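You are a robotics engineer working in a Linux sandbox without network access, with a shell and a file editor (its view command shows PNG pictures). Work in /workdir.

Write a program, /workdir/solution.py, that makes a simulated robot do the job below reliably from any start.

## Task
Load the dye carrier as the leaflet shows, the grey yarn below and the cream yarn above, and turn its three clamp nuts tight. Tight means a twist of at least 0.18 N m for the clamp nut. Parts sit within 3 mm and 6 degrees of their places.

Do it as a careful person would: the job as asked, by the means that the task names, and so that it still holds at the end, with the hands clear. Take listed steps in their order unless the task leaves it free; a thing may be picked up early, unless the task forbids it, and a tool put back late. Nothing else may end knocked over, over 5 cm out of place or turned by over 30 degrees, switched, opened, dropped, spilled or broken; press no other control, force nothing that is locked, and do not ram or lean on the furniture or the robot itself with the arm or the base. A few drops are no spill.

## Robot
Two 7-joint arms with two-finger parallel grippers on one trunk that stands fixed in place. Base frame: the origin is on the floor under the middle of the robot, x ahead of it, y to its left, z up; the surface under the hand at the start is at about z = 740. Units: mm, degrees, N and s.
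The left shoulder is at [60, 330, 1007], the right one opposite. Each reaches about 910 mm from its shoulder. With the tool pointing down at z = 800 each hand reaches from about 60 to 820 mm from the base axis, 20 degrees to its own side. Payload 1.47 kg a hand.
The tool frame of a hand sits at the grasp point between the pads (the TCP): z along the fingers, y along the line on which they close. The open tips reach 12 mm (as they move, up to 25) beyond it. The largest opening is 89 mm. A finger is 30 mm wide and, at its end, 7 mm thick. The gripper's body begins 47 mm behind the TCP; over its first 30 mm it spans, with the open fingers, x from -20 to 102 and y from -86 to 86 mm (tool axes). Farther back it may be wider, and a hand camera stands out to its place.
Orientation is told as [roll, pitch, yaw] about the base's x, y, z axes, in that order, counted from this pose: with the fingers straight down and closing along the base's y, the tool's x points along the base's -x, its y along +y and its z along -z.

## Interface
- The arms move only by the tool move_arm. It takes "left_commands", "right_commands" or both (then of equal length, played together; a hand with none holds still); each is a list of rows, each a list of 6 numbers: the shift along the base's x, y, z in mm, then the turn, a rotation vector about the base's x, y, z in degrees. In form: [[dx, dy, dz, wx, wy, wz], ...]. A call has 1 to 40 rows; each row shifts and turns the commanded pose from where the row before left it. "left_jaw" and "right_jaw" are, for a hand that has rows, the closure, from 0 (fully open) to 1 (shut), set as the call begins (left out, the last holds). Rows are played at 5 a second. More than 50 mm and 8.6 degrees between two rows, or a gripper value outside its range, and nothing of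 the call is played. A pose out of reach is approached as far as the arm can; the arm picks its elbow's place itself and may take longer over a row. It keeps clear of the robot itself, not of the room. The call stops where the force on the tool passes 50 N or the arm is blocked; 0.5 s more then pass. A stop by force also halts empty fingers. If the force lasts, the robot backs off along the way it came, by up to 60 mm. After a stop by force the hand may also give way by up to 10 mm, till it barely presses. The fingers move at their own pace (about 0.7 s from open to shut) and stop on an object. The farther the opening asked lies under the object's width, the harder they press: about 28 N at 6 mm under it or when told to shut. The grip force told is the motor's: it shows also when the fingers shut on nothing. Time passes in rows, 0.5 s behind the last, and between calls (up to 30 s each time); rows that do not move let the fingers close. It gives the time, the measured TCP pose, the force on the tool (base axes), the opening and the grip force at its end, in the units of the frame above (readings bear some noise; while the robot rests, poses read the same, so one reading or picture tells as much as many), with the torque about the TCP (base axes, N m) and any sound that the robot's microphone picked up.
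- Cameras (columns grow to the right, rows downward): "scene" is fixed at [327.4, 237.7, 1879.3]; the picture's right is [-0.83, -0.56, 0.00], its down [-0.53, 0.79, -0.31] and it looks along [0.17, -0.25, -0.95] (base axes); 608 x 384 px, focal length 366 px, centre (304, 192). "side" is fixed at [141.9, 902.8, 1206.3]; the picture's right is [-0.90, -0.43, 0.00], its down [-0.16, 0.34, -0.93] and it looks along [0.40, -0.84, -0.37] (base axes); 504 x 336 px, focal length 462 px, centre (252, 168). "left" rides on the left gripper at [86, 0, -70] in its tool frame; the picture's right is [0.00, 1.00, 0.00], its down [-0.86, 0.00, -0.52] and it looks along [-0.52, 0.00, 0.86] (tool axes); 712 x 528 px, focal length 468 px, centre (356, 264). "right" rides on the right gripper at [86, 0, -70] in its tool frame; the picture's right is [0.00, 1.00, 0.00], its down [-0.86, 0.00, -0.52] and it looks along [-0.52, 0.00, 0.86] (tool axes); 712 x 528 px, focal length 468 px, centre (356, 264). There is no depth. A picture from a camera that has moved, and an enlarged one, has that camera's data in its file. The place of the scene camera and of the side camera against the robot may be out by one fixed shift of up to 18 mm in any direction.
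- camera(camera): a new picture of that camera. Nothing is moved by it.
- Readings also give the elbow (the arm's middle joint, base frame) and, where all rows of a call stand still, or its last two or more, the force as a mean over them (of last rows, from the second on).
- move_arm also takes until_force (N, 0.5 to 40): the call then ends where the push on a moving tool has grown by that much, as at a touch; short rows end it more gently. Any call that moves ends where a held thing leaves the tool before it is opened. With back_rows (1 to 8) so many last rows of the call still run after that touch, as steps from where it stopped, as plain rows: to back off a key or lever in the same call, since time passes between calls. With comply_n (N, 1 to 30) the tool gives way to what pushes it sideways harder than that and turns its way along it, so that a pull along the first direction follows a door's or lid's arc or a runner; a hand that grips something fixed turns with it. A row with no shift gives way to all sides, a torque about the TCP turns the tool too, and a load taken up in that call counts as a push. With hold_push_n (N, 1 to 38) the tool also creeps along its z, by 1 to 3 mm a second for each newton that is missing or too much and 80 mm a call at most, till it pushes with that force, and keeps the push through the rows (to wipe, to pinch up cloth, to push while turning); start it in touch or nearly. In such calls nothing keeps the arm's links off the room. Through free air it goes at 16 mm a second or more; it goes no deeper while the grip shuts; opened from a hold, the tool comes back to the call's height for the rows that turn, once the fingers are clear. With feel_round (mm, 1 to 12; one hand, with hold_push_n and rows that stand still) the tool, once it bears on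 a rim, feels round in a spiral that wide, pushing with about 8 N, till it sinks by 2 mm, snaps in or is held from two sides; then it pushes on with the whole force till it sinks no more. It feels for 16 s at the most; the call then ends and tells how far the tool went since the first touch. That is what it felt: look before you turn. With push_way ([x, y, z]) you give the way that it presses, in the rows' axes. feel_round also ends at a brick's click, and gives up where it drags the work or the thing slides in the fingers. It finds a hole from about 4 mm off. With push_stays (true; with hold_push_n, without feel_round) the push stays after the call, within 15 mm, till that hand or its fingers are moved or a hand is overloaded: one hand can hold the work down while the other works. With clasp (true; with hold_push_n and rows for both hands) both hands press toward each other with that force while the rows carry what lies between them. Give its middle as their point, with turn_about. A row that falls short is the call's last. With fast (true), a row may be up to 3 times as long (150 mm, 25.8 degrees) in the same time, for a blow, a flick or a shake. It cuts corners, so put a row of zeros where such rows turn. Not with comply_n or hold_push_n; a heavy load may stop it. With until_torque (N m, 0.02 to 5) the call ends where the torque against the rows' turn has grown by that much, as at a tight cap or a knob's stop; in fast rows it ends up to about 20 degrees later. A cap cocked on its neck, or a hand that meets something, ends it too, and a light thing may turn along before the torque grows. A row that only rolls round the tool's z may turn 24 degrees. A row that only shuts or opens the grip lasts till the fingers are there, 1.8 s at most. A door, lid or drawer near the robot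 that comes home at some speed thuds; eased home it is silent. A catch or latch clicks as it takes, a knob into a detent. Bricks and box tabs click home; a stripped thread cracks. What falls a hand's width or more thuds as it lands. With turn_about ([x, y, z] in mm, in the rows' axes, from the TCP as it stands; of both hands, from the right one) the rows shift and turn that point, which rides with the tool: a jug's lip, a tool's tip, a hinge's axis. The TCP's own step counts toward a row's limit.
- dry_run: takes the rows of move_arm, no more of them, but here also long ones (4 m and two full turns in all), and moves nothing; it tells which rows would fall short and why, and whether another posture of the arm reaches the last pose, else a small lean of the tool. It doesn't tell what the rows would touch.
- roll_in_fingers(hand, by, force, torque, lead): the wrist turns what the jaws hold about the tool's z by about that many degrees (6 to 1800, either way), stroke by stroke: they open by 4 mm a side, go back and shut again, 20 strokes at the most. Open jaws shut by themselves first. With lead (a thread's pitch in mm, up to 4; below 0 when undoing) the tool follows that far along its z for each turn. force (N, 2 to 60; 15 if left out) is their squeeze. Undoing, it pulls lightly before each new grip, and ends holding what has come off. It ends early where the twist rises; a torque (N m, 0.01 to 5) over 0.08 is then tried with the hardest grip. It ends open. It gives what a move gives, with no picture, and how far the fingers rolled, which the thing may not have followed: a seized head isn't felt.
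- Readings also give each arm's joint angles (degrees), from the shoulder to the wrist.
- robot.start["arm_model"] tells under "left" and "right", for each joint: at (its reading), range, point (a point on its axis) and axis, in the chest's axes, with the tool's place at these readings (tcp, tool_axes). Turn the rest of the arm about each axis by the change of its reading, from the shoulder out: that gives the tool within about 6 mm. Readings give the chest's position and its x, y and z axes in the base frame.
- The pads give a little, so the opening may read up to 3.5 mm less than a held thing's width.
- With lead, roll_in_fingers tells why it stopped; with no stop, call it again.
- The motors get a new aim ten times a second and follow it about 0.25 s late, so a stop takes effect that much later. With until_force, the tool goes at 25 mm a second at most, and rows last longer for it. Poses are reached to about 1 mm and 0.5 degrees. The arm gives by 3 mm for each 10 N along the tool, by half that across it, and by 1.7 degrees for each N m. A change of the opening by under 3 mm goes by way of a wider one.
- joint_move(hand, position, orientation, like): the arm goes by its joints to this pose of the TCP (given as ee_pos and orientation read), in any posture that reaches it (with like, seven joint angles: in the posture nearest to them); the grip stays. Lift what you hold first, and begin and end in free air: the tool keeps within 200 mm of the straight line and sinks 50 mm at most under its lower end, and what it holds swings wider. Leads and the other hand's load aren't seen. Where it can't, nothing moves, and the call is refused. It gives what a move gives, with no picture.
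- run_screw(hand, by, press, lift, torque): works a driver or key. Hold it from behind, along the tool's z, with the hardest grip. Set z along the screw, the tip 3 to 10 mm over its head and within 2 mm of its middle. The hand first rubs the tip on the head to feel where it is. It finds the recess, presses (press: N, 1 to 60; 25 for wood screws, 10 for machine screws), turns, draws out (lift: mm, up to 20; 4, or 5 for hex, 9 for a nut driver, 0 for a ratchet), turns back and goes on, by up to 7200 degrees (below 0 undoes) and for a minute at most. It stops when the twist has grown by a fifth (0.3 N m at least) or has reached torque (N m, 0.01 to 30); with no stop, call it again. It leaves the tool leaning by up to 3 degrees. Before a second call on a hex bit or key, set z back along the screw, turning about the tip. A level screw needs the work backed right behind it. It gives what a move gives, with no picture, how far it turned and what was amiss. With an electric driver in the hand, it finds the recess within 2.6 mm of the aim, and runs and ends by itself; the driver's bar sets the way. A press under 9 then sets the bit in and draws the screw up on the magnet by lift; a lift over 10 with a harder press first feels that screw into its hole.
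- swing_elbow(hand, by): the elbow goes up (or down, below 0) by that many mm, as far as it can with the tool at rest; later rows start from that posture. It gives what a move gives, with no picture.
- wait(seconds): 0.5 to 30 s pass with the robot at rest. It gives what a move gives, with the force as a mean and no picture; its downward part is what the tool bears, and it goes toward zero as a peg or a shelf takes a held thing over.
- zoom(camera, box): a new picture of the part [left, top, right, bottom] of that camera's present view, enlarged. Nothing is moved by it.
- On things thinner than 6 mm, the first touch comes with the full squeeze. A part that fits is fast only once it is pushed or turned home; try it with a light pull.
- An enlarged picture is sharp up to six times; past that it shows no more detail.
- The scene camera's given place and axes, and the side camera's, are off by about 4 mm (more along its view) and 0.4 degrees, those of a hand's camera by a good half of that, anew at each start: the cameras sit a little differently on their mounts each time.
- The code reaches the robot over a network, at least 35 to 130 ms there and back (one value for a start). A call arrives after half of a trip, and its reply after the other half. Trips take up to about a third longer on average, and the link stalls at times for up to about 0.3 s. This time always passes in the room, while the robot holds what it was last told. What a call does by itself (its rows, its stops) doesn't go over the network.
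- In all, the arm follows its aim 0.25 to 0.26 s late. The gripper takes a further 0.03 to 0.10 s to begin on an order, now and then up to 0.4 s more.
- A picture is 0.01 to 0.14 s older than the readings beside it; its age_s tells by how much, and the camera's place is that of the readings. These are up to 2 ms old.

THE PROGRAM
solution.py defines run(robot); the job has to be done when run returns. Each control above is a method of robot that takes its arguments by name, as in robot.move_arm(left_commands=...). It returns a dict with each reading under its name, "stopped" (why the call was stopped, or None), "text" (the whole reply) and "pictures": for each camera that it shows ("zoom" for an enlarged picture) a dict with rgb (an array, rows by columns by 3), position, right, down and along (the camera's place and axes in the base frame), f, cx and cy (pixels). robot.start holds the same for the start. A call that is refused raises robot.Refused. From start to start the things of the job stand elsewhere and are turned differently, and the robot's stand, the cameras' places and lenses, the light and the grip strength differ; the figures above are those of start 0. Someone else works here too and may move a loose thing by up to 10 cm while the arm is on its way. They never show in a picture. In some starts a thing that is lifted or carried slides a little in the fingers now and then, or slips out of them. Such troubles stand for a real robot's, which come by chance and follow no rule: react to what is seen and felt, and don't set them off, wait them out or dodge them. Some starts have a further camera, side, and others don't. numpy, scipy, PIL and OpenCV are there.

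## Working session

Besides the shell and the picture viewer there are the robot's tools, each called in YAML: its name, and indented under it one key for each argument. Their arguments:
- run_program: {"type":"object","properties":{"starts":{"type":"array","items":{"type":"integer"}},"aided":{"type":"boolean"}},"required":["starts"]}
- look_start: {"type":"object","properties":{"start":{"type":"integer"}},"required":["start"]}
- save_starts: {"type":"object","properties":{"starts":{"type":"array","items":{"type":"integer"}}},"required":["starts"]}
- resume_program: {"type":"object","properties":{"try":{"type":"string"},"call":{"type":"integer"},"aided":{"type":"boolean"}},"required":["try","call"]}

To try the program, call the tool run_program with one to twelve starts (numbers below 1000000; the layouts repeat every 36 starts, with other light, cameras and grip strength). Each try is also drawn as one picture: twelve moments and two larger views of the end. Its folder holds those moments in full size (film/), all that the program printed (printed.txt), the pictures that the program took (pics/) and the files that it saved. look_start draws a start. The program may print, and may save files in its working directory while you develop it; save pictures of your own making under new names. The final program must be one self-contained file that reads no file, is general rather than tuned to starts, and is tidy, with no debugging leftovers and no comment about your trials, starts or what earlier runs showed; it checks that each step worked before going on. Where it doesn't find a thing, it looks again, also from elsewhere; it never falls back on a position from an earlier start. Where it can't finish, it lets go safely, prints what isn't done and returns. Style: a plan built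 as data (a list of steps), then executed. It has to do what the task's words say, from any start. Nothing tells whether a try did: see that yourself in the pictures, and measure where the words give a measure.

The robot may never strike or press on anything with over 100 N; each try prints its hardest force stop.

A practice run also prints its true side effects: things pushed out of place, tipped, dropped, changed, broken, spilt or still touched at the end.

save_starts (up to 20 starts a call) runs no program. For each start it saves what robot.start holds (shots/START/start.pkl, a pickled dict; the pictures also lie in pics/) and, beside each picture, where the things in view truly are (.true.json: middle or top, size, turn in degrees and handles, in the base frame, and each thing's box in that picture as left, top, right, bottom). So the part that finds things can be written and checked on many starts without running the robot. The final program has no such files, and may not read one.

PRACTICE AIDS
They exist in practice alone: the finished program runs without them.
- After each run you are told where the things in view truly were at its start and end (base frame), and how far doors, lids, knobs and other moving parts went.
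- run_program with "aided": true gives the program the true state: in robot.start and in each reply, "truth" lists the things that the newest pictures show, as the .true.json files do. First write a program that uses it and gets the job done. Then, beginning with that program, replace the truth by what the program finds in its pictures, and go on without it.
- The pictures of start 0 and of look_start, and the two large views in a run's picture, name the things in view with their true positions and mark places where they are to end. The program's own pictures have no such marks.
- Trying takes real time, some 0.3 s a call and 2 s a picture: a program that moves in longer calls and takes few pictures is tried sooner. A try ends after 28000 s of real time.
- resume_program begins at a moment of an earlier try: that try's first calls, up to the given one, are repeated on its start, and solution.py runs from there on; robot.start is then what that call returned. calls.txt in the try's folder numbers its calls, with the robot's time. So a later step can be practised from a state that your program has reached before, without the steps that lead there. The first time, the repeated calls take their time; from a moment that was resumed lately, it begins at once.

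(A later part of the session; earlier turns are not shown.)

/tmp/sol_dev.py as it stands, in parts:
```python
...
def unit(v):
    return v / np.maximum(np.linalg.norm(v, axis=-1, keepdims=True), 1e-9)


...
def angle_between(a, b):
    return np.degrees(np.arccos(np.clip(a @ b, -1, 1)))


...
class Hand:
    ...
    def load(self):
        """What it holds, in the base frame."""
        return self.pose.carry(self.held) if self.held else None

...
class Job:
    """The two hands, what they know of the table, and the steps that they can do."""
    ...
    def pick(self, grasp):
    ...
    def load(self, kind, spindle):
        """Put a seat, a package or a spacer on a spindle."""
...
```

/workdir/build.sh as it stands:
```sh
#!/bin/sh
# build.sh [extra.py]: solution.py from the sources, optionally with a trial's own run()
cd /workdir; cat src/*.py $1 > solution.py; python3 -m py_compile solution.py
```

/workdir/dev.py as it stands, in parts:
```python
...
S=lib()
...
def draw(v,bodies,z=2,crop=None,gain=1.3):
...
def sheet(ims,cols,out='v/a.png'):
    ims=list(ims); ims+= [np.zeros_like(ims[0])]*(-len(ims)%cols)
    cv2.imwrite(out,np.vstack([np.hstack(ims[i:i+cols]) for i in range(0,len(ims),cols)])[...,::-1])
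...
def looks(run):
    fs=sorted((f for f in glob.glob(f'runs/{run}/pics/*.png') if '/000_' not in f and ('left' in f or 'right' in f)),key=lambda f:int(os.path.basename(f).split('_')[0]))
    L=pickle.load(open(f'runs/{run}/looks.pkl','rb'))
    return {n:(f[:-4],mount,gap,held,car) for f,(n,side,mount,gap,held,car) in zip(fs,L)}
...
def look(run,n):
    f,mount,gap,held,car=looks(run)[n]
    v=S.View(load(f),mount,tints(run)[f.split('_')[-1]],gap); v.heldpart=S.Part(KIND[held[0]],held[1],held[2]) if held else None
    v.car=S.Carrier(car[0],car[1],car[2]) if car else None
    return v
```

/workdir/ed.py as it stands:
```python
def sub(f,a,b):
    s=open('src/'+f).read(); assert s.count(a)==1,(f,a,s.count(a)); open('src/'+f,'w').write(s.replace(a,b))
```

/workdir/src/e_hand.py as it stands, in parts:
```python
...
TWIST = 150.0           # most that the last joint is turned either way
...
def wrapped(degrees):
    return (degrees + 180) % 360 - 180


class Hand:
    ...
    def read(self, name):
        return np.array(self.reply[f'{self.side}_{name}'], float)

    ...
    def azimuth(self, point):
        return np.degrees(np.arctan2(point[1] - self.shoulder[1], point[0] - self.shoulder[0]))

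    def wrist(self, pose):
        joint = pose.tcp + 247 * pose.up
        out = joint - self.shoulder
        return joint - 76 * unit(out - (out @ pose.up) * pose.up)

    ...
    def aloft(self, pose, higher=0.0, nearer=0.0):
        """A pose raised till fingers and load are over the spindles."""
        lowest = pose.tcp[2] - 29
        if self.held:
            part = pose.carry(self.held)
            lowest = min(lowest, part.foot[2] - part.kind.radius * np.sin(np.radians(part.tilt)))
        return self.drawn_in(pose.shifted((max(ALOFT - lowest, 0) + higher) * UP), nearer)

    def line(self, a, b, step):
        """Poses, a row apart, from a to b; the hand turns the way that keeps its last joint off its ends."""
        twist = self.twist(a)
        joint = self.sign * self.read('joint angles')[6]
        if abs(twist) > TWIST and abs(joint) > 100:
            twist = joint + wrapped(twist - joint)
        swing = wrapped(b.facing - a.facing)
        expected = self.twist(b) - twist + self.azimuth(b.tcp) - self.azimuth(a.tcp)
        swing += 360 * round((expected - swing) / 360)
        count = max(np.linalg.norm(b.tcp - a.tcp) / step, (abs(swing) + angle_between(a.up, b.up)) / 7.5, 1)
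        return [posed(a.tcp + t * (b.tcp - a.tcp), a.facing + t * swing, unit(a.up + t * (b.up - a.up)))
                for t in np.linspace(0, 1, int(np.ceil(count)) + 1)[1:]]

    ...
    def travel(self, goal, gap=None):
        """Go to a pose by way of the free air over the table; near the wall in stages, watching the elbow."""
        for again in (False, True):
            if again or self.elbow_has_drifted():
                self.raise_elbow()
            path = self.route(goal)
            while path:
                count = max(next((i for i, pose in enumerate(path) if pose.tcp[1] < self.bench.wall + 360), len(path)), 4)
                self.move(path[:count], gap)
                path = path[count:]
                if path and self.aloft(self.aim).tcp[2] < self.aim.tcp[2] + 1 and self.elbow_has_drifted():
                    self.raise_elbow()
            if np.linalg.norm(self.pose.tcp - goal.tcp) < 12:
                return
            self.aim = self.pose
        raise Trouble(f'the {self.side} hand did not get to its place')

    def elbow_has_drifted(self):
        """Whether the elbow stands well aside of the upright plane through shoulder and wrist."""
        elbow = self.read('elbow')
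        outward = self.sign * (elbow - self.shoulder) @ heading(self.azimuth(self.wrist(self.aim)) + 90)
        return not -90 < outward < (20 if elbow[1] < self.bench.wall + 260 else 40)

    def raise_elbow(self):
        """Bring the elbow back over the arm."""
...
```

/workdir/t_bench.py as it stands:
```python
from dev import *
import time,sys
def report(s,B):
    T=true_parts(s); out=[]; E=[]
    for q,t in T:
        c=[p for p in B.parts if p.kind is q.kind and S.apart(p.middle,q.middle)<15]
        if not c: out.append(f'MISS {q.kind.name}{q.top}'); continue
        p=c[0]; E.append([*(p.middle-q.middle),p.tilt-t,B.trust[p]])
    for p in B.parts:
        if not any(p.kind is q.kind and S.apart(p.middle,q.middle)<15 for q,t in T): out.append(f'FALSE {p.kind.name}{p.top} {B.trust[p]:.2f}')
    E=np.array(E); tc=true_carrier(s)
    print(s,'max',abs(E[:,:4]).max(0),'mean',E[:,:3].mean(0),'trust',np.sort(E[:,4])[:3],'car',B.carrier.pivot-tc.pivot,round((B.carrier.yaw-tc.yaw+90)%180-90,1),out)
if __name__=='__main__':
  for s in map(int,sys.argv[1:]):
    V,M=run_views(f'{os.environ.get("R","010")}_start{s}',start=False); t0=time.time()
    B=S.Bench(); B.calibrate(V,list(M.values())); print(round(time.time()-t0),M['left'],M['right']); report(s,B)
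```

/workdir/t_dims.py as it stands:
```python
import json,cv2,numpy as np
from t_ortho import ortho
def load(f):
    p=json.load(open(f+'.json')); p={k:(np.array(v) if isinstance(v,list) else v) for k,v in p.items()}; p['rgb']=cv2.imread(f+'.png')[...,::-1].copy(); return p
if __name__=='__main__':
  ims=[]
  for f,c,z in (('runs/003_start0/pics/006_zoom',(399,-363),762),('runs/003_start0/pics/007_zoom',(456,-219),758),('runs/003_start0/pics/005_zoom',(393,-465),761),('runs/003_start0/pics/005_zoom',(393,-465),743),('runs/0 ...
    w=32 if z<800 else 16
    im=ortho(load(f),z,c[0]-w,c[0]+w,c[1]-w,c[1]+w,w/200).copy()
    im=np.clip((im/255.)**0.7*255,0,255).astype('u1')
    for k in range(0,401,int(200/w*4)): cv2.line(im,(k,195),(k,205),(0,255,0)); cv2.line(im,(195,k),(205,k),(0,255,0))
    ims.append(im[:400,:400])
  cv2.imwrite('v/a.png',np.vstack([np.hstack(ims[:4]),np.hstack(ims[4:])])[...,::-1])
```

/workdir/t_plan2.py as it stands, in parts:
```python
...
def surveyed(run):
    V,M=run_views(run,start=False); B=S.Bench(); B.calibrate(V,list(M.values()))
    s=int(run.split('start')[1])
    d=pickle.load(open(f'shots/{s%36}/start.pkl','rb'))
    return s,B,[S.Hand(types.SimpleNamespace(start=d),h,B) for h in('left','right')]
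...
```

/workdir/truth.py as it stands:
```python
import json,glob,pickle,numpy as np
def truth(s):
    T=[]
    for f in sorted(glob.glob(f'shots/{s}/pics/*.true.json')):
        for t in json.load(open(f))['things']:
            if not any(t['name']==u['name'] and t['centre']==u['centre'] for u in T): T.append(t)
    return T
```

```bash
cd /workdir && export W=200; ./lg 022_start36 1,14; head -20 runs/022_start36/calls.txt; echo; grep -n "slide_down\|DROP\|SOUND\| pick " runs/022_start39/log.txt | sed 's/  */ /g' | head -24
```

```text
 0 0.0 survey 
 1 1.5 ELBOW [-9.7 -388.5 1293.] [415.8 -343.4 1027.5] [27. -26.4 -24.1 129.8 -10.9 74.9 -172.1]
 1 1.5 joint_move None
 2 2.9 ELBOW [-8.8 -376.9 1292.2] [415.8 -343.2 1027.8] [21.4 -25.4 -19.5 129.8 -8.6 74.5 -143.8]
 3 4.0 joint_move None
 13 17.7 joint_move None
 17 22.5 joint_move None
 19 24.7 joint_move None
 21 26.1 REFUSED joint_move it found no way there; nothing moved
 22 27.0 swing_elbow None
 24 27.7 REFUSED joint_move it found no way there; nothing moved
 25 28.6 swing_elbow None
 26 28.6 REFUSED move_arm row 1 steps farther than a row can; nothing moved
 26 28.6 recover 
1 1.5 s joint_move
2 2.9 s move_arm
3 4.0 s joint_move
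4 5.4 s move_arm
5 6.7 s move_arm
6 8.1 s move_arm
7 9.4 s move_arm
8 10.9 s move_arm
9 12.2 s move_arm
10 13.6 s move_arm
11 14.9 s move_arm
12 16.3 s move_arm
13 17.7 s joint_move
14 19.1 s move_arm
15 20.4 s move_arm
16 21.8 s move_arm
17 22.5 s joint_move
18 23.9 s move_arm
19 24.7 s joint_move
20 26.1 s move_arm

11: 62 98.1 pick G(8.1 right steel[ 424.13 -487.48 753. ] lean 0 f336)
24: 81 155.6 DROP ('steel seat', 0) [ 433.45 -449.83 915.6 ]
25: 82 157.0 SOUND heard: thud
34: 87 161.4 pick G(7.6 left steel[ 311.46 -119.87 753. ] lean 0 f300)
53: 109 212.8 slide_down left 0 69.00
60: 113 219.4 pick G(11.3 right steel[ 317.55 -376.8 753. ] lean 32 f240)
72: 134 259.7 DROP ('steel seat', 1) [ 369.17 -230.99 918.61]
73: 135 261.1 SOUND heard: thud
82: 140 265.8 pick G(9.0 left steel[ 396.57 -187.99 758.94][-0.01 0.4 0.92] lean 0 f288)
102: 168 321.1 slide_down left 1 69.00
109: 172 327.6 pick G(10.5 right steel[ 436.28 -447.53 758.24][ 0.03 -0.34 0.94] lean 32 f276)
120: 193 363.5 DROP ('steel seat', 2) [ 429.84 -350.71 920.65]
121: 194 364.9 SOUND heard: thud
130: 199 369.4 pick G(7.7 right steel[ 422.32 -347.66 762. ] lean 0 f72)
148: 231 413.1 slide_down right 2 69.00
155: 235 419.6 pick G(3.8 left grey [483.87 478.14 782. ] lean 0 f24)
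166: 250 454.9 DROP ('grey yarn package', 0) [492.97 403.05 910.5 ]
167: 251 456.2 SOUND heard: thud
176: 256 460.9 pick G(3.8 left grey [658.71 442.98 782. ] lean 0 f12)
193: 279 502.5 slide_down left 0 87.00
200: 283 509.6 pick G(3.8 left grey [584.64 301.9 791. ] lean 0 f0)
211: 302 542.1 DROP ('grey yarn package', 1) [567.27 269.77 913.8 ]
212: 303 543.6 SOUND heard: thud
221: 308 548.3 pick G(3.8 left grey [491.39 398.33 791. ] lean 0 f12)
```

```bash
cd /workdir && export W=200; ./lg 022_start36 14,30; ls runs/022_start36/film; grep -h "slide_down" runs/02[01]_*/log.txt | awk '{print $NF}' | sort -n | uniq -c; grep -h -A3 "slide_down" runs/022_start39/log.txt | sed 's/  */ /g' | cut -c1-170 | head -14
```

```text
 26 28.6 recover 
 27 29.4 mv r 1 ['right_jaw'] [415.4 -342.7 1028.3] F [0.3 0.1 -0.8] T [0. 0.01 0.] yaw -73.5 gap 89.0 0.1 
 28 30.2 mv r 1 [] [416.1 -343.4 1037.2] F [-1.2 0.4 0.] T [0.01 -0.01 -0.02] yaw -73.5 gap 89.0 0.1 
 28 30.2 survey 
 29 30.9 joint_move None
 31 33.0 joint_move None
 32 33.0 REFUSED move_arm row 1 steps farther than a row can; nothing moved
 32 33.0 recover 
 33 33.8 mv r 1 ['right_jaw'] [416. -343.2 1037.1] F [0. -0.4 0.5] T [-0.02 0.01 -0.02] yaw -73.5 gap 89.0 0.1 
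 34 34.6 mv r 1 [] [415.2 -343. 1047.6] F [-0.6 0. 0.6] T [-0.01 0.01 0.] yaw -73.5 gap 89.0 0.1 
 34 34.6 survey 
 35 35.4 joint_move None
 37 37.5 joint_move None
 38 37.5 REFUSED move_arm row 1 steps farther than a row can; nothing moved
 38 37.5 recover 
 39 38.3 mv r 1 ['right_jaw'] [415.3 -343. 1047.3] F [0.3 -0.1 0.2] T [0. -0.03 0.02] yaw -74.0 gap 89.0 0.1 
 40 39.0 mv r 1 [] [414.6 -342.1 1058.3] F [0.8 -0.1 0.1] T [-0.02 -0.04 0.] yaw -74.0 gap 89.0 0.0 
00_0s.png
01_11s.png
02_22s.png
03_27s.png
04_38s.png
05_48s.png
06_59s.png
07_70s.png
08_80s.png
09_86s.png
10_97s.png
11_106s.png
     69 48.50
     70 57.50
     52 69.00
      1 72.00
     63 87.00
      8 90.00
      1 96.00
      1 99.50
     18 112.50
 109 212.8 slide_down left 0 69.00
 110 216.5 mv l 16 ['until_force', 'comply_n'] [572.3 -0.8 835.6] F [ 0.1 0. -0.9] T [-0.01 0.03 0.01] yaw 150.4 gap 35.5 26.3 
 111 217.5 mv l 1 ['left_jaw'] [572.3 -0.9 835.7] F [ 0.1 -0.3 -1. ] T [ 0.01 -0.01 -0.01] yaw 150.4 gap 50.2 0.0 
 113 219.4 on_spindle steel[571.98 -0.23 776.41]
--
 168 321.1 slide_down left 1 69.00
 169 324.9 mv l 16 ['until_force', 'comply_n'] [506.6 54.6 835.4] F [-0.5 -0.4 -0.7] T [-0.02 -0.02 -0.01] yaw 150.0 gap 34.7 26.8 
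 170 325.9 mv l 1 ['left_jaw'] [506.9 54.5 836.5] F [-0.9 0.4 0.1] T [ 0. -0.02 0.01] yaw 150.0 gap 50.1 0.1 
 172 327.6 on_spindle steel[506.49 54.01 777.06]
--
 231 413.1 slide_down right 2 69.00
 232 416.9 mv r 16 ['until_force', 'comply_n'] [440.1 108.7 836.3] F [-0.3 0.1 -0.4] T [-0.03 -0.03 0.03] yaw -134.9 gap 35.5 26.3 
 233 417.9 mv r 1 ['right_jaw'] [441.4 108.3 836.5] F [-0.4 -0.1 1.4] T [-0.01 0.02 0.03] yaw -134.9 gap 49.5 0.1 
 235 419.6 on_spindle steel[441.78 108.95 777.87][-0. -0. 1.]
```

View /workdir/runs/022_start36/film.png

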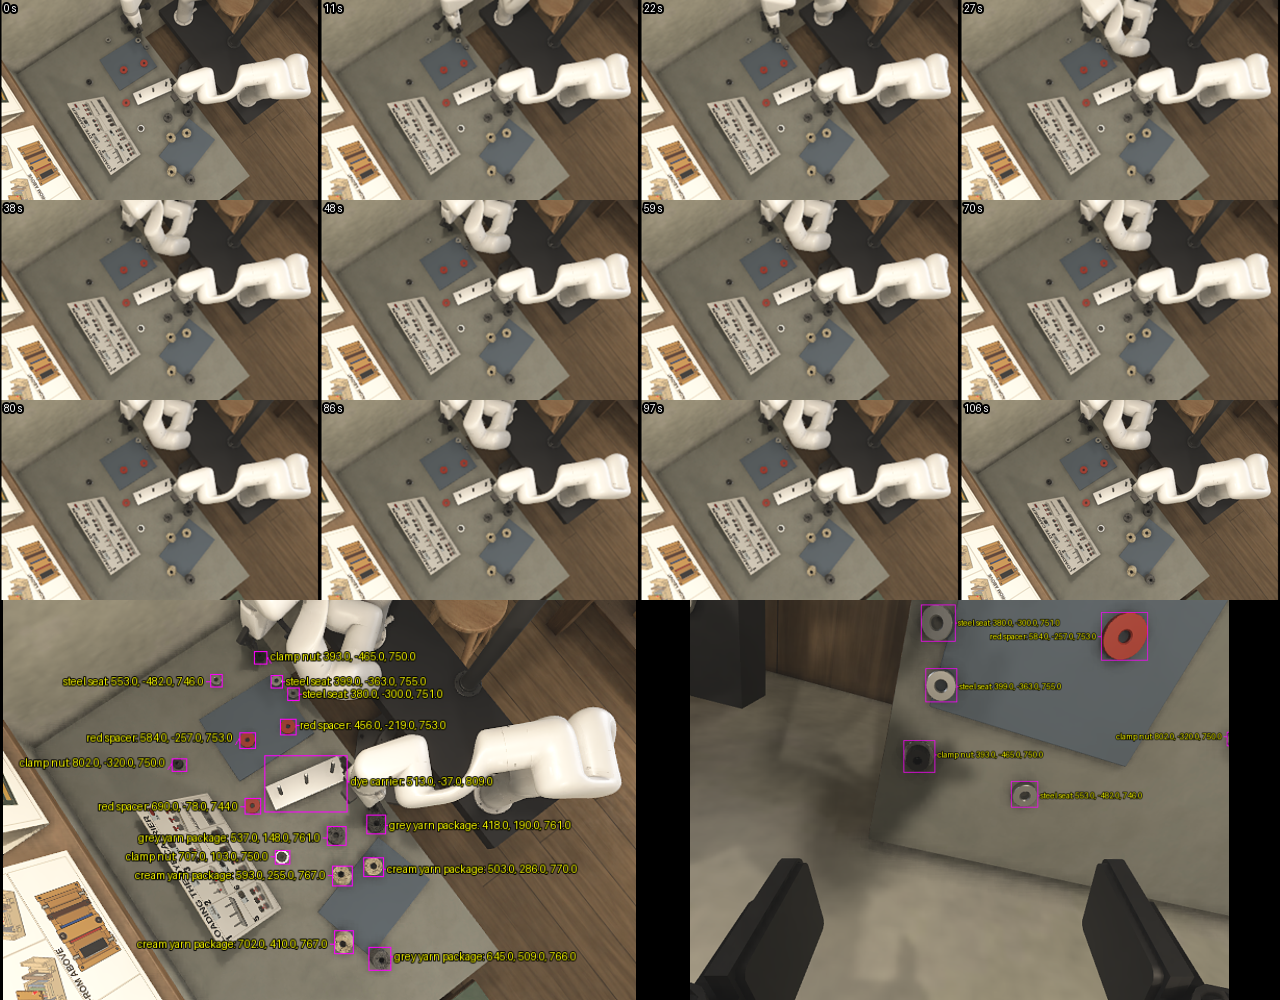

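```bash
cd /workdir && python3 - <<'E'
from ed import sub
sub('e_hand.py','''        twist = self.twist(a)
        joint = self.sign * self.read('joint angles')[6]
        if abs(twist) > TWIST and abs(joint) > 100:
            twist = joint + wrapped(twist - joint)
        swing = wrapped(b.facing - a.facing)
        expected = self.twist(b) - twist + self.azimuth(b.tcp) - self.azimuth(a.tcp)
''','''        joint = self.sign * self.read('joint angles')[6]
        first, last = (joint + wrapped(twist - joint) if abs(wrapped(twist - joint)) < 45 else twist
                       for twist in (self.twist(a), self.twist(b)))
        swing = wrapped(b.facing - a.facing)
        expected = last - first + self.azimuth(b.tcp) - self.azimuth(a.tcp)
''')
sub('e_hand.py','''                if path and self.aloft(self.aim).tcp[2] < self.aim.tcp[2] + 1 and self.elbow_has_drifted():
                    self.raise_elbow()
''','''                if path and self.aloft(self.aim).tcp[2] < self.aim.tcp[2] + 1 and self.elbow_has_drifted():
                    self.raise_elbow()
                    path[:1] = self.line(self.aim, path[0], 45)
''')
sub('e_hand.py','''        """Whether the elbow stands well aside of the upright plane through shoulder and wrist."""
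''','''        """Whether the elbow stands well aside of the upright plane through shoulder and wrist, and can go back."""
''')
sub('e_hand.py','''        return not -90 < outward < (20 if elbow[1] < self.bench.wall + 260 else 40)
''','''        return abs(self.twist(self.aim)) < TWIST + 15 and not -90 < outward < (20 if elbow[1] < self.bench.wall + 260 else 40)
''')
E
for r in 37 38 39 40 41; do echo "== $r"; grep -h "slide_down\|DROP\| pick G" runs/022_start$r/log.txt | sed 's/  */ /g;s/pick G([0-9.]* //;s/ yarn package//' | awk '{$1="";$2="";printf "%s;", $0; if ($0 ~ /slide_down/) print ""}' | cut -c1-260; echo; done
```

```text
== 37
  DROP ('steel seat', 0) [ 706.29 -345.67 915.7 ];  slide_down right 0 69.00;
  DROP ('steel seat', 1) [ 710.49 -484.62 911.69];  slide_down right 1 69.00;
  slide_down left 2 69.00;
  slide_down left 0 90.00;
  slide_down left 1 87.00;
  DROP ('grey', 2) [604.48 104.3 912.2 ];

== 38
  DROP ('steel seat', 0) [ 716.65 -149.28 917.62];  slide_down right 0 69.00;
  DROP ('steel seat', 1) [ 865.14 -171.13 911.98];  slide_down left 1 69.00;

== 39
  DROP ('steel seat', 0) [ 433.45 -449.83 915.6 ];  slide_down left 0 69.00;
  DROP ('steel seat', 1) [ 369.17 -230.99 918.61];  slide_down left 1 69.00;
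  DROP ('steel seat', 2) [ 429.84 -350.71 920.65];  slide_down right 2 69.00;
  DROP ('grey', 0) [492.97 403.05 910.5 ];  slide_down left 0 87.00;
  DROP ('grey', 1) [567.27 269.77 913.8 ];  slide_down left 1 87.00;
  DROP ('grey', 2) [557.44 274.05 911.3 ];  slide_down left 2 87.00;
  DROP ('red spacer', 0) [ 553.48 -273.17 917.8 ];  slide_down right 0 57.50;
  DROP ('red spacer', 1) [ 544.23 -137.59 916.34];  slide_down left 1 57.50;
  DROP ('red spacer', 2) [ 519.87 -140.53 915. ];  slide_down right 2 57.50;
  DROP ('cream', 0) [319.21 227.18 916.89];  slide_down right 0 48.50;
  DROP ('cream', 1) [743.36 288.06 912.2 ];  slide_down left 1 48.50;
  DROP ('cream', 2) [728.86 449.52 914. ];  slide_down left 2 48.50;
  DROP ('clamp nut', 0) [ 626.98 -252.63 911.6 ];  DROP ('clamp nut', 1) [ 413.08 -399.89 912.5 ];  DROP ('clamp nut', 2) [ 414.24 -377.22 911.8 ];

== 40
  DROP ('steel seat', 0) [ 476. -116.33 914.6 ];  slide_down left 0 69.00;
  slide_down right 1 69.00;

== 41
  DROP ('steel seat', 0) [ 607.14 -160.07 914.2 ];  slide_down right 0 69.00;
  slide_down right 1 69.00;
  DROP ('steel seat', 2) [422.94 80.52 913.5 ];  slide_down left 2 69.00;
  slide_down left 0 87.00;
  DROP ('grey', 1) [603.4 340.6 911. ];  slide_down left 1 87.00;
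  DROP ('grey', 2) [411.71 240.59 914.8 ];  slide_down left 2 87.00;
  DROP ('red spacer', 0) [ 732.88 -240.57 917.6 ];  slide_down right 0 57.50;
  slide_down right 1 57.50;
  DROP ('red spacer', 2) [ 465.39 -336.13 916.1 ];  slide_down right 2 57.50;
  DROP ('cream', 0) [512.88 119. 912.8 ];  slide_down left 0 48.50;
  slide_down left 1 48.50;
  slide_down left 2 48.50;
  DROP ('clamp nut', 0) [ 579.87 -212.16 915.84];  DROP ('clamp nut', 1) [ 690.31 -462.52 918.11];
```

```bash
cd /workdir && cat > x_fall.py <<'E'

# ---- development: release heights
_slide = Job.slide_down
_DEPTH = [None]
def _slide2(self, hand, spindle, depth): return _slide(self, hand, spindle, min(depth, _DEPTH[0]))
Job.slide_down = _slide2
PLAN = PLAN[:4]
_run2 = run
def run(robot):
    x = robot.start['left_ee_pos']
    key = min(_KEYS, key=lambda k: abs(k[0] - x[0]) + abs(k[1] - x[1]))
    _DEPTH[0] = _KEYS[key]; print('depth', _DEPTH[0])
    _run2(robot)
E
python3 - <<'E'
import pickle
K={}
for s,d in ((39,69),(37,62),(41,54),(40,44),(36,30)):
    x=pickle.load(open(f'shots/{s}/start.pkl','rb'))['left_ee_pos']; K[(x[0],x[1])]=d
open('/tmp/k.py','w').write(f'\n_KEYS={K}\n')
print(K)
E
cat x_log.py /tmp/k.py x_fall.py > /tmp/x.py; ./build.sh /tmp/x.py
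```

```text
{(414.3, 206.8): 69, (455.5, 82.7): 62, (380.2, 94.2): 54, (434.3, 159.7): 44, (449.7, 109.8): 30}
```

run_program:
  starts: [39,37,41,40,36]

```text
start 39: the program ran to its end; ended at 297 s after 164 calls; force stops 0; side effects: none; picture: runs/023_start39/film.png
truly, at the start (base frame, mm): dye carrier middle [506.0, 55.0, 809.0], turned 140.0 degrees; grey yarn package middle [584.0, 302.0, 770.0], turned -167.0 degrees; grey yarn package middle [484.0, 479.0, 761.0], turned 29.0 degrees; grey yarn package middle [659.0, 443.0, 761.0], turned 153.0 degrees; cream yarn package middle [415.0, 266.0, 770.0], turned 153.0 degrees; cream yarn package middle [324.0, 224.0, 766.0], turned -14.0 degrees; cream yarn package middle [750.0, 288.0, 761.0], turned -44.0 degrees; steel seat middle [311.0, -119.0, 746.0], turned -36.0 degrees; red spacer middle [551.0, -175.0, 750.0], turned -110.0 degrees; steel seat middle [317.0, -376.0, 746.0], turned 76.0 degrees; red spacer middle [554.0, -274.0, 753.0], turned 67.0 degrees; red spacer middle [384.0, -137.0, 744.0], turned -5.0 degrees; clamp nut middle [412.0, -399.0, 759.0], turned 11.0 degrees; clamp nut middle [351.0, -245.0, 757.0], turned -64.0 degrees; clamp nut middle [630.0, -390.0, 759.0], turned -102.0 degrees; yarn package board middle [493.0, 310.0, 744.0], turned -89.0 degrees
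truly, at the end (base frame, mm): dye carrier middle [506.0, 55.0, 809.0], turned 140.0 degrees; grey yarn package middle [584.0, 302.0, 770.0], turned -167.0 degrees; grey yarn package middle [484.0, 479.0, 761.0], turned 29.0 degrees; grey yarn package middle [659.0, 443.0, 761.0], turned 153.0 degrees; cream yarn package middle [415.0, 266.0, 770.0], turned 153.0 degrees; cream yarn package middle [324.0, 224.0, 766.0], turned -14.0 degrees; cream yarn package middle [750.0, 288.0, 761.0], turned -44.0 degrees; steel seat middle [506.0, 55.0, 770.0], turned -3.0 degrees; red spacer middle [551.0, -175.0, 750.0], turned -110.0 degrees; steel seat middle [441.0, 109.0, 770.0], turned -119.0 degrees; red spacer middle [554.0, -274.0, 753.0], turned 67.0 degrees; steel seat middle [571.0, 0.0, 770.0], turned -4.0 degrees; red spacer middle [384.0, -137.0, 744.0], turned -5.0 degrees; clamp nut middle [412.0, -399.0, 759.0], turned 11.0 degrees; clamp nut middle [351.0, -245.0, 757.0], turned -64.0 degrees; clamp nut middle [630.0, -390.0, 759.0], turned -102.0 degrees
depth 69
Done.

start 37: the program ran to its end; ended at 277 s after 153 calls; force stops 0; side effects: none; picture: runs/023_start37/film.png
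truly, at the start (base frame, mm): dye carrier middle [638.0, -4.0, 809.0], turned -94.0 degrees; grey yarn package middle [753.0, 40.0, 761.0], turned -17.0 degrees; grey yarn package middle [497.0, 141.0, 761.0], turned -75.0 degrees; grey yarn package middle [757.0, 161.0, 761.0], turned 136.0 degrees; cream yarn package middle [568.0, 491.0, 761.0], turned 21.0 degrees; cream yarn package middle [479.0, 473.0, 766.0], turned -120.0 degrees; cream yarn package middle [506.0, 47.0, 761.0], turned -176.0 degrees; steel seat middle [471.0, -102.0, 746.0], turned -41.0 degrees; red spacer middle [446.0, -174.0, 744.0], turned -69.0 degrees; steel seat middle [706.0, -345.0, 755.0], turned -121.0 degrees; red spacer middle [492.0, -524.0, 744.0], turned 85.0 degrees; steel seat middle [719.0, -522.0, 746.0], turned -176.0 degrees; red spacer middle [646.0, -522.0, 744.0], turned -20.0 degrees; clamp nut middle [735.0, -183.0, 750.0], turned -44.0 degrees; clamp nut middle [847.0, -416.0, 750.0], turned 103.0 degrees; clamp nut middle [778.0, -87.0, 750.0], turned -149.0 degrees
truly, at the end (base frame, mm): dye carrier middle [638.0, -4.0, 809.0], turned -94.0 degrees; grey yarn package middle [753.0, 40.0, 761.0], turned -17.0 degrees; grey yarn package middle [497.0, 141.0, 761.0], turned -75.0 degrees; grey yarn package middle [757.0, 161.0, 761.0], turned 136.0 degrees; cream yarn package middle [568.0, 491.0, 761.0], turned 21.0 degrees; cream yarn package middle [479.0, 473.0, 766.0], turned -120.0 degrees; cream yarn package middle [506.0, 47.0, 761.0], turned -176.0 degrees; steel seat middle [644.0, 82.0, 770.0], turned -10.0 degrees; red spacer middle [446.0, -174.0, 744.0], turned -69.0 degrees; steel seat middle [632.0, -88.0, 770.0], turned -88.0 degrees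; red spacer middle [492.0, -524.0, 744.0], turned 85.0 degrees; steel seat middle [638.0, -4.0, 770.0], turned -120.0 degrees; red spacer middle [646.0, -522.0, 744.0], turned -20.0 degrees; clamp nut middle [735.0, -183.0, 750.0], turned -44.0 degrees; clamp nut middle [847.0, -416.0, 750.0], turned 103.0 degrees; clamp nut middle [778.0, -87.0, 750.0], turned -149.0 degrees
depth 62
Done.

start 41: the program ran to its end; ended at 269 s after 141 calls; force stops 0; side effects: none; picture: runs/023_start41/film.png
truly, at the start (base frame, mm): dye carrier middle [610.0, -7.0, 809.0], turned 10.0 degrees; grey yarn package middle [634.0, 119.0, 761.0], turned 3.0 degrees; grey yarn package middle [391.0, 266.0, 765.0], turned -153.0 degrees; grey yarn package middle [610.0, 413.0, 761.0], turned -160.0 degrees; cream yarn package middle [629.0, 256.0, 770.0], turned 179.0 degrees; cream yarn package middle [514.0, 119.0, 761.0], turned 12.0 degrees; cream yarn package middle [725.0, 151.0, 761.0], turned 6.0 degrees; steel seat middle [423.0, 81.0, 746.0], turned -84.0 degrees; red spacer middle [732.0, -241.0, 744.0], turned -102.0 degrees; steel seat middle [606.0, -159.0, 746.0], turned -30.0 degrees; red spacer middle [469.0, -569.0, 744.0], turned 78.0 degrees; steel seat middle [378.0, -398.0, 746.0], turned 21.0 degrees; red spacer middle [464.0, -337.0, 753.0], turned 94.0 degrees; clamp nut middle [583.0, -243.0, 755.0], turned 67.0 degrees; clamp nut middle [416.0, -204.0, 750.0], turned -48.0 degrees; clamp nut middle [694.0, -485.0, 757.0], turned -18.0 degrees
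truly, at the end (base frame, mm): dye carrier middle [610.0, -7.0, 809.0], turned 10.0 degrees; grey yarn package middle [634.0, 119.0, 761.0], turned 3.0 degrees; grey yarn package middle [391.0, 266.0, 765.0], turned -153.0 degrees; grey yarn package middle [610.0, 413.0, 761.0], turned -160.0 degrees; cream yarn package middle [629.0, 256.0, 770.0], turned 179.0 degrees; cream yarn package middle [514.0, 119.0, 761.0], turned 12.0 degrees; cream yarn package middle [725.0, 151.0, 761.0], turned 6.0 degrees; steel seat middle [693.0, 8.0, 770.0], turned -74.0 degrees; red spacer middle [732.0, -241.0, 744.0], turned -102.0 degrees; steel seat middle [526.0, -22.0, 770.0], turned -4.0 degrees; red spacer middle [469.0, -569.0, 744.0], turned 78.0 degrees; steel seat middle [610.0, -7.0, 770.0], turned 53.0 degrees; red spacer middle [464.0, -337.0, 753.0], turned 94.0 degrees; clamp nut middle [583.0, -243.0, 755.0], turned 67.0 degrees; clamp nut middle [416.0, -204.0, 750.0], turned -48.0 degrees; clamp nut middle [694.0, -485.0, 757.0], turned -18.0 degrees
depth 54
Done.

start 40: the program ran to its end; ended at 282 s after 153 calls; force stops 0; side effects: none; picture: runs/023_start40/film.png
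truly, at the start (base frame, mm): dye carrier middle [515.0, -10.0, 809.0], turned -90.0 degrees; grey yarn package middle [614.0, 137.0, 761.0], turned -30.0 degrees; grey yarn package middle [413.0, 117.0, 761.0], turned -22.0 degrees; grey yarn package middle [506.0, 294.0, 770.0], turned -76.0 degrees; cream yarn package middle [626.0, 327.0, 770.0], turned 144.0 degrees; cream yarn package middle [637.0, 439.0, 766.0], turned -124.0 degrees; cream yarn package middle [373.0, -7.0, 761.0], turned 7.0 degrees; steel seat middle [320.0, -88.0, 746.0], turned -153.0 degrees; red spacer middle [403.0, -99.0, 744.0], turned -104.0 degrees; steel seat middle [640.0, -121.0, 746.0], turned 95.0 degrees; red spacer middle [623.0, -200.0, 751.0], turned 13.0 degrees; steel seat middle [490.0, -178.0, 746.0], turned 32.0 degrees; red spacer middle [377.0, -207.0, 753.0], turned -165.0 degrees; clamp nut middle [626.0, -501.0, 750.0], turned -132.0 degrees; clamp nut middle [330.0, -386.0, 750.0], turned 121.0 degrees; clamp nut middle [673.0, -295.0, 750.0], turned 175.0 degrees
truly, at the end (base frame, mm): dye carrier middle [515.0, -10.0, 809.0], turned -90.0 degrees; grey yarn package middle [614.0, 137.0, 761.0], turned -30.0 degrees; grey yarn package middle [413.0, 117.0, 761.0], turned -22.0 degrees; grey yarn package middle [506.0, 294.0, 770.0], turned -76.0 degrees; cream yarn package middle [626.0, 327.0, 770.0], turned 144.0 degrees; cream yarn package middle [637.0, 439.0, 766.0], turned -124.0 degrees; cream yarn package middle [373.0, -7.0, 761.0], turned 7.0 degrees; steel seat middle [515.0, 75.0, 770.0], turned -124.0 degrees; red spacer middle [403.0, -99.0, 744.0], turned -104.0 degrees; steel seat middle [515.0, -10.0, 770.0], turned 91.0 degrees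; red spacer middle [623.0, -200.0, 751.0], turned 13.0 degrees; steel seat middle [516.0, -95.0, 770.0], turned -32.0 degrees; red spacer middle [377.0, -207.0, 753.0], turned -165.0 degrees; clamp nut middle [626.0, -501.0, 750.0], turned -132.0 degrees; clamp nut middle [330.0, -386.0, 750.0], turned 121.0 degrees; clamp nut middle [673.0, -295.0, 750.0], turned 175.0 degrees
depth 44
Done.

start 36: the program ran to its end; ended at 281 s after 166 calls; force stops 0; side effects: none; picture: runs/023_start36/film.png
truly, at the start (base frame, mm): dye carrier middle [513.0, -37.0, 809.0], turned -12.0 degrees; grey yarn package middle [645.0, 509.0, 766.0], turned -62.0 degrees; grey yarn package middle [537.0, 148.0, 761.0], turned 41.0 degrees; grey yarn package middle [418.0, 190.0, 761.0], turned -118.0 degrees; cream yarn package middle [702.0, 410.0, 767.0], turned 176.0 degrees; cream yarn package middle [503.0, 286.0, 770.0], turned 18.0 degrees; cream yarn package middle [593.0, 255.0, 767.0], turned 175.0 degrees; steel seat middle [380.0, -300.0, 751.0], turned -142.0 degrees; red spacer middle [690.0, -78.0, 744.0], turned -9.0 degrees; steel seat middle [553.0, -482.0, 746.0], turned -146.0 degrees; red spacer middle [584.0, -257.0, 753.0], turned -138.0 degrees; steel seat middle [399.0, -363.0, 755.0], turned -19.0 degrees; red spacer middle [456.0, -219.0, 753.0], turned -91.0 degrees; clamp nut middle [802.0, -320.0, 750.0], turned -123.0 degrees; clamp nut middle [707.0, 103.0, 750.0], turned 20.0 degrees; clamp nut middle [393.0, -465.0, 750.0], turned -175.0 degrees
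truly, at the end (base frame, mm): dye carrier middle [513.0, -37.0, 809.0], turned -12.0 degrees; grey yarn package middle [645.0, 509.0, 766.0], turned -62.0 degrees; grey yarn package middle [537.0, 148.0, 761.0], turned 41.0 degrees; grey yarn package middle [418.0, 190.0, 761.0], turned -118.0 degrees; cream yarn package middle [702.0, 410.0, 767.0], turned 176.0 degrees; cream yarn package middle [503.0, 286.0, 770.0], turned 18.0 degrees; cream yarn package middle [593.0, 255.0, 767.0], turned 175.0 degrees; steel seat middle [431.0, -19.0, 770.0], turned 147.0 degrees; red spacer middle [690.0, -78.0, 744.0], turned -9.0 degrees; steel seat middle [597.0, -54.0, 770.0], turned -68.0 degrees; red spacer middle [584.0, -257.0, 753.0], turned -138.0 degrees; steel seat middle [513.0, -36.0, 770.0], turned 47.0 degrees; red spacer middle [456.0, -219.0, 753.0], turned -91.0 degrees; clamp nut middle [802.0, -320.0, 750.0], turned -123.0 degrees; clamp nut middle [707.0, 103.0, 750.0], turned 20.0 degrees; clamp nut middle [393.0, -465.0, 750.0], turned -175.0 degrees
depth 30
Done.
```

```bash
cd /workdir && cat > t_fall.py <<'E'
from dev import *
ims=[]
for run,p in (('022_start37',(561,92,767)),('022_start38',(862,-164,746)),('022_start40',(476,-117,770)),('022_start41',(533,-141,750))):
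    L=looks(run); ns=sorted(L)[::-1][:60]; p=np.array(p,float); best=[]
    for n in ns:
        f=L[n][0]; j=json.load(open(f+'.json'))
        j=j.get('camera',j)
        pos=np.array(j['position']); al=np.array(j['along']); d=p-pos
        if S.angle_between(S.unit(d),al)<27: best.append((np.linalg.norm(d),n,pos))
    best.sort(key=lambda b:b[0]); pick=[]
    for d,n,pos in best:
        if all(np.linalg.norm(pos-q)>60 for q in [b[1] for b in pick]): pick.append((n,pos))
    print(run,[n for n,_ in pick[:4]])
    for n,_ in (pick*4)[:4]:
        ims.append(draw(look(run,n),[],z=2,crop=(p,150)))
sheet(ims,4)
E
OMP_NUM_THREADS=1 python3 t_fall.py; W=160 ./tr 022_start38 "no steel seat can" 22 12
```

```text
022_start37 [1011, 977, 1009, 955]
022_start38 [113, 111, 130, 322]
022_start40 [970, 962, 920, 867]
022_start41 [2113, 2168, 2013, 1958]
 154 300.5 confirm steel[455.58 -74.63 753.] 0.83 [0.77 0.88]
 156 304.7 mv l 12 uf [456.6 -75. 784.4] F [-0.5 0. 0.1] T [-0.02 0.05 0.] yaw 96.0 gap 50.0 0.0 
 157 305.6 settled [0.02 -0.07 -0.41] [-0.09 -0.11 0.]
 158 306.9 mv l 4 uf [454.9 -74.7 765.] F [0.1 -0.1 0.2] T [-0.03 0.06 0.02] yaw 96.0 gap 50.0 0.2 
 159 307.9 settled [0.02 0.33 -0.11] [0.06 0.41 0.]
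 162 312.5 bring_over left 1
 164 317.6 held steel[0.55 0.09 13.41][0. 0.01 -1.] [0.85]
 164 317.6 car[575.44 147.09 740.]102.28 [0.8]
 166 319.6 held steel[0.6 0.09 13.38][0. 0.01 -1.] [0.87]
 166 319.6 car[575.45 146.55 740.]102.22 [0.77 0.8]
 171 324.7 settled [0.38 0.53 0.22] [0.08 -0.01 0.]
 171 324.7 slide_down left 1 69.00
 172 328.4 mv l 16 ['until_force', 'comply_n'] [574.8 147.3 834.7] F [-0.1 0.2 -1.1] T [0. -0.02 -0.05] yaw 165.0 gap 34.4 22.2 
 175 331.1 on_spindle steel[575.15 147.08 778.22][-0. 0. 1.]
 175 331.1 seated True [0.7]
 175 331.1 load steel seat 2
 175 331.1 search steel seat
 194 358.1 confirm steel[861.34 -164.46 753.] 0.77 [0.82 0.81 0.68]
 194 358.1 TROUBLE fetch no steel seat can be reached
 194 358.1 recover 
 196 361.8 mv r 1 [] [696.4 -126.7 1023.3] F [-0.4 -1.2 -0.5] T [-0.01 0.01 0.01] yaw -98.5 gap 88.7 0.0 
 198 362.5 load steel seat 2
 198 362.5 search steel seat
 214 384.3 confirm steel[861.39 -164.35 753.] 0.79 [0.87 0.8 0.68]
 214 384.3 TROUBLE fetch no steel seat can be reached
 214 384.3 recover 
 216 388.3 mv r 1 [] [697.9 -129.1 1022.3] F [0.1 -0.6 -0.8] T [0.04 0. 0.] yaw -98.2 gap 88.7 0.1 
```

View /workdir/v/a.png

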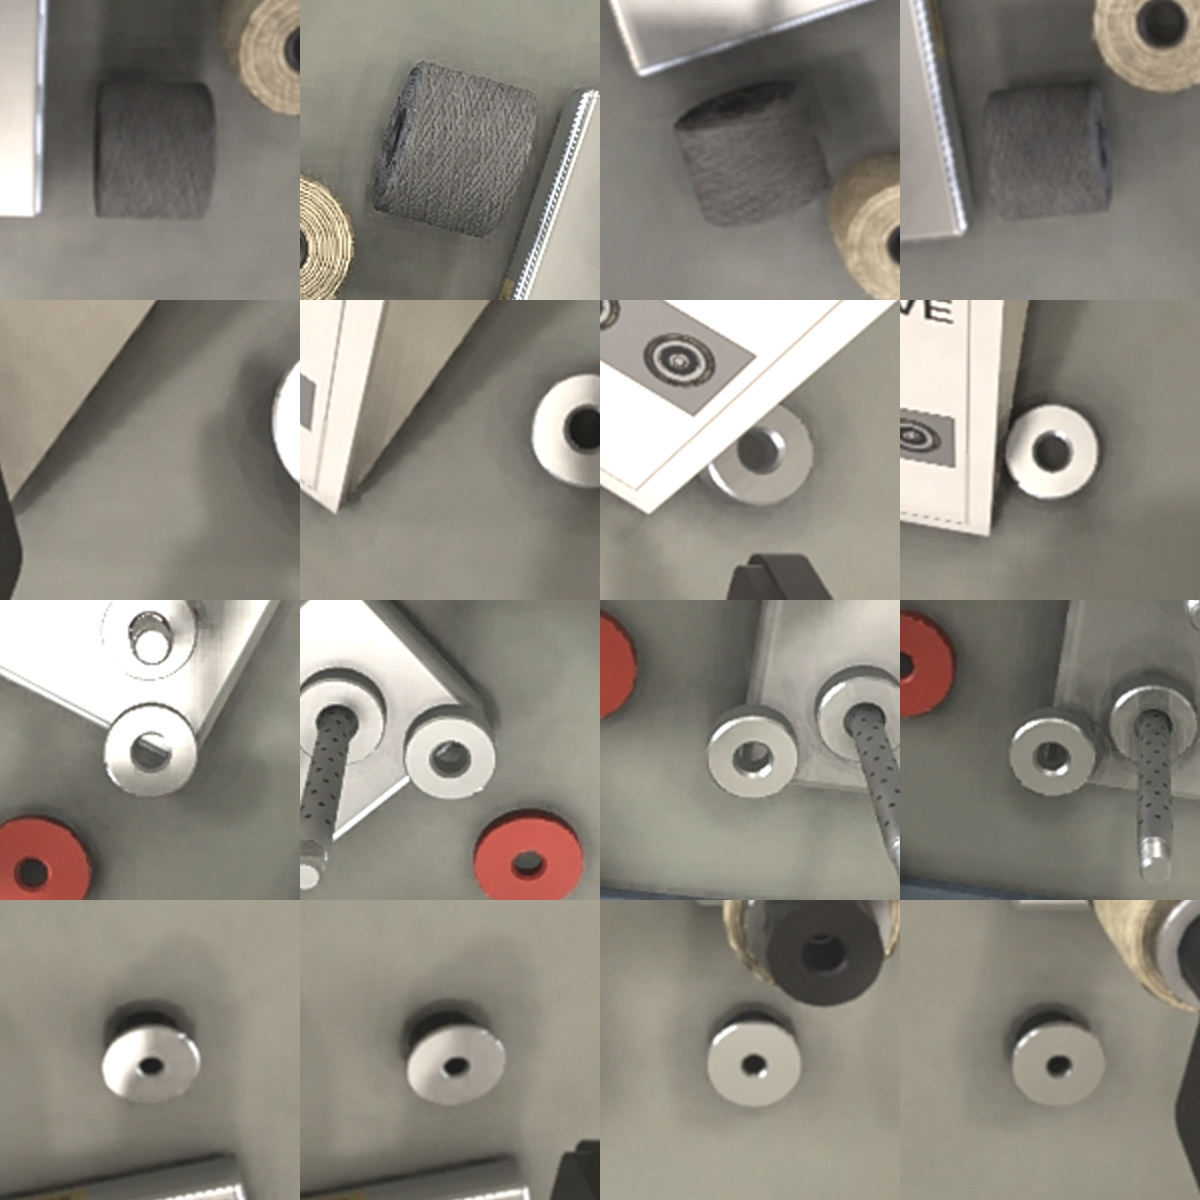

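```bash
cd /workdir && cat > t_benches.py <<'E'
from t_plan2 import *
os.makedirs('benches',exist_ok=True)
for run in sys.argv[1:]:
    s,B,H=surveyed(run)
    pickle.dump(dict(car=(B.carrier.pivot,B.carrier.yaw),mats=[tuple(m) for m in B.mats],leaflet=[tuple(m) for m in B.leaflet],wall=B.wall,parts=[(p.kind.name,p.top,p.axis,t) for p,t in B.trust.items()]),open(f'benches/{s%36}.pkl','wb'))
    report(s%36,B)
E
python3 - <<'E' > /tmp/runs.txt
import glob,os
best={}
for d in sorted(glob.glob('/workdir/runs/0*_start*')):
    n=os.path.basename(d)
    if n[:3] in('018','019','020','021','023'): best[int(n.split('start')[1])%36]=n
print('\n'.join(best.values()))
E
wc -l /tmp/runs.txt; export OMP_NUM_THREADS=1; cat /tmp/runs.txt | timeout 570 xargs -P2 -n4 python3 t_benches.py 2>&1 | cut -c1-150
```

```text
35 /tmp/runs.txt
10 max [0.69 0.57 0.5  0.5 ] mean [0.16 0.01 0.33] trust [0.77 0.79 0.8 ] car [-0.57  0.57 -0.  ] -0.3 []
11 max [0.72 0.81 0.5  0.6 ] mean [0.25 0.24 0.3 ] trust [0.75 0.76 0.76] car [ 0.03  0.85 -0.  ] -0.5 []
12 max [1.14 1.45 0.5  1.1 ] mean [-0.55  0.66  0.26] trust [0.8  0.81 0.81] car [-0.73  0.32 -0.  ] 0.2 []
13 max [0.59 1.64 0.5  0.8 ] mean [-0.01  0.93  0.33] trust [0.71 0.77 0.77] car [ 0.46  0.54 -0.  ] -0.2 []
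14 max [1.34 0.86 0.5  0.  ] mean [-0.25 -0.23  0.3 ] trust [0.76 0.77 0.78] car [-0.32 -0.18 -0.  ] 0.3 []
17 max [1.49 0.82 0.5  0.6 ] mean [-0.9  -0.39  0.29] trust [0.73 0.75 0.79] car [-0.41 -0.25 -0.  ] -0.3 []
3 max [0.96 1.41 0.75 0.9 ] mean [ 0.32 -0.74  0.34] trust [0.69 0.73 0.73] car [ 0.55 -0.38 -0.  ] -0.0 ['MISS cream yarn package[324. 224. 787.]']
5 max [1.43 0.62 1.03 2.1 ] mean [0.76 0.31 0.42] trust [0.74 0.78 0.81] car [ 0.41  0.11 -0.  ] 0.3 []
15 max [1.25 0.97 1.08 2.6 ] mean [0.64 0.12 0.37] trust [0.73 0.75 0.78] car [ 0.72 -0.11 -0.  ] -0.3 []
16 max [0.6  0.62 0.5  0.  ] mean [-0.18  0.14  0.3 ] trust [0.77 0.81 0.82] car [-0.2   0.48 -0.  ] 0.4 []
18 max [0.92 0.59 0.5  0.6 ] mean [ 0.51 -0.12  0.31] trust [0.65 0.72 0.78] car [-0.12  0.16 -0.  ] -0.3 []
19 max [1.38 1.2  0.7  0.7 ] mean [0.96 0.69 0.35] trust [0.69 0.71 0.72] car [ 1.43  0.65 -0.  ] 0.2 []
6 max [2.11 0.5  0.5  0.5 ] mean [1.31 0.06 0.29] trust [0.76 0.83 0.83] car [ 1.3  -0.34 -0.  ] 0.4 []
7 max [0.54 0.91 0.5  0.  ] mean [-0.06  0.56  0.3 ] trust [0.76 0.77 0.79] car [ 0.3   0.18 -0.  ] 0.2 []
8 max [0.86 0.52 0.5  0.5 ] mean [-0.12 -0.07  0.22] trust [0.75 0.76 0.76] car [ 0.21 -0.04 -0.  ] -0.6 []
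9 max [1.16 0.82 0.5  0.  ] mean [-0.5  -0.12  0.3 ] trust [0.71 0.74 0.76] car [-0.83 -0.   -0.  ] -0.2 []
20 max [0.88 1.12 0.5  0.3 ] mean [0.29 0.55 0.3 ] trust [0.75 0.78 0.78] car [ 0.15  0.18 -0.  ] 0.1 []
21 max [0.68 1.   0.5  0.  ] mean [ 0.11 -0.54  0.3 ] trust [0.75 0.76 0.77] car [-0.15 -0.79 -0.  ] 0.2 []
22 max [1.41 0.71 0.5  0.  ] mean [-0.82  0.2   0.3 ] trust [0.72 0.74 0.75] car [-0.48  0.42 -0.  ] 0.2 []
23 max [0.9  0.65 0.5  1.2 ] mean [-0.48  0.11  0.19] trust [0.76 0.79 0.8 ] car [-0.2  -0.41 -0.  ] 0.4 []
25 max [0.4  1.14 0.93 1.3 ] mean [-0.05  0.68  0.35] trust [0.76 0.76 0.77] car [ 0.25  0.92 -0.  ] -0.3 []
26 max [1.6 0.7 0.5 0.5] mean [0.95 0.04 0.29] trust [0.75 0.76 0.78] car [ 0.77 -0.39 -0.  ] 0.6 []
27 max [0.99 0.96 0.5  0.  ] mean [-0.41  0.43  0.29] trust [0.76 0.78 0.79] car [-0.35  0.01 -0.  ] -0.2 ['MISS clamp nut[ 394.  -335.   766.5]']
28 max [0.57 1.1  0.54 0.5 ] mean [ 0.08 -0.36  0.33] trust [0.81 0.81 0.82] car [-0.34  0.44 -0.  ] -0.3 []
29 max [0.75 0.84 0.5  1.  ] mean [0.23 0.37 0.28] trust [0.79 0.82 0.82] car [ 0.33  0.01 -0.  ] 0.0 []
30 max [0.41 0.55 0.5  0.8 ] mean [-0.02  0.1   0.29] trust [0.78 0.81 0.81] car [ 0.14 -0.62 -0.  ] -0.3 []
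31 max [0.98 1.11 0.5  1.  ] mean [-0.25  0.7   0.29] trust [0.7  0.74 0.76] car [-0.34  0.72 -0.  ] -0.1 []
32 max [0.67 0.82 0.5  1.  ] mean [-0.24 -0.26  0.29] trust [0.72 0.75 0.76] car [-0.69  0.07 -0.  ] -0.3 []
34 max [0.62 0.93 0.5  0.2 ] mean [-0.02  0.25  0.3 ] trust [0.73 0.75 0.79] car [ 0.18 -0.21 -0.  ] 0.3 []
35 max [0.78 0.92 0.89 1.1 ] mean [0.19 0.29 0.29] trust [0.71 0.75 0.77] car [-0.17  0.47 -0.  ] -0.0 []
24 max [1.06 0.98 0.5  0.  ] mean [-0.41 -0.6   0.26] trust [0.72 0.73 0.75] car [-0.95 -0.35 -0.  ] 0.0 ['MISS steel seat[ 538.  -396.   761.5]']
33 max [1.07 1.02 0.66 0.4 ] mean [-0.4   0.36  0.26] trust [0.73 0.77 0.79] car [-0.87  0.65 -0.  ] 0.4 []
0 max [0.59 1.09 0.87 1.4 ] mean [0.21 0.62 0.37] trust [0.7  0.75 0.78] car [ 0.62  0.39 -0.  ] 0.3 []
1 max [0.63 0.72 0.5  0.4 ] mean [-0.21  0.27  0.3 ] trust [0.75 0.75 0.78] car [-0.27  0.47 -0.  ] -0.1 []
4 max [1.25 0.86 0.93 0.8 ] mean [0.51 0.27 0.28] trust [0.73 0.78 0.79] car [ 0.53  0.52 -0.  ] 0.1 []
```

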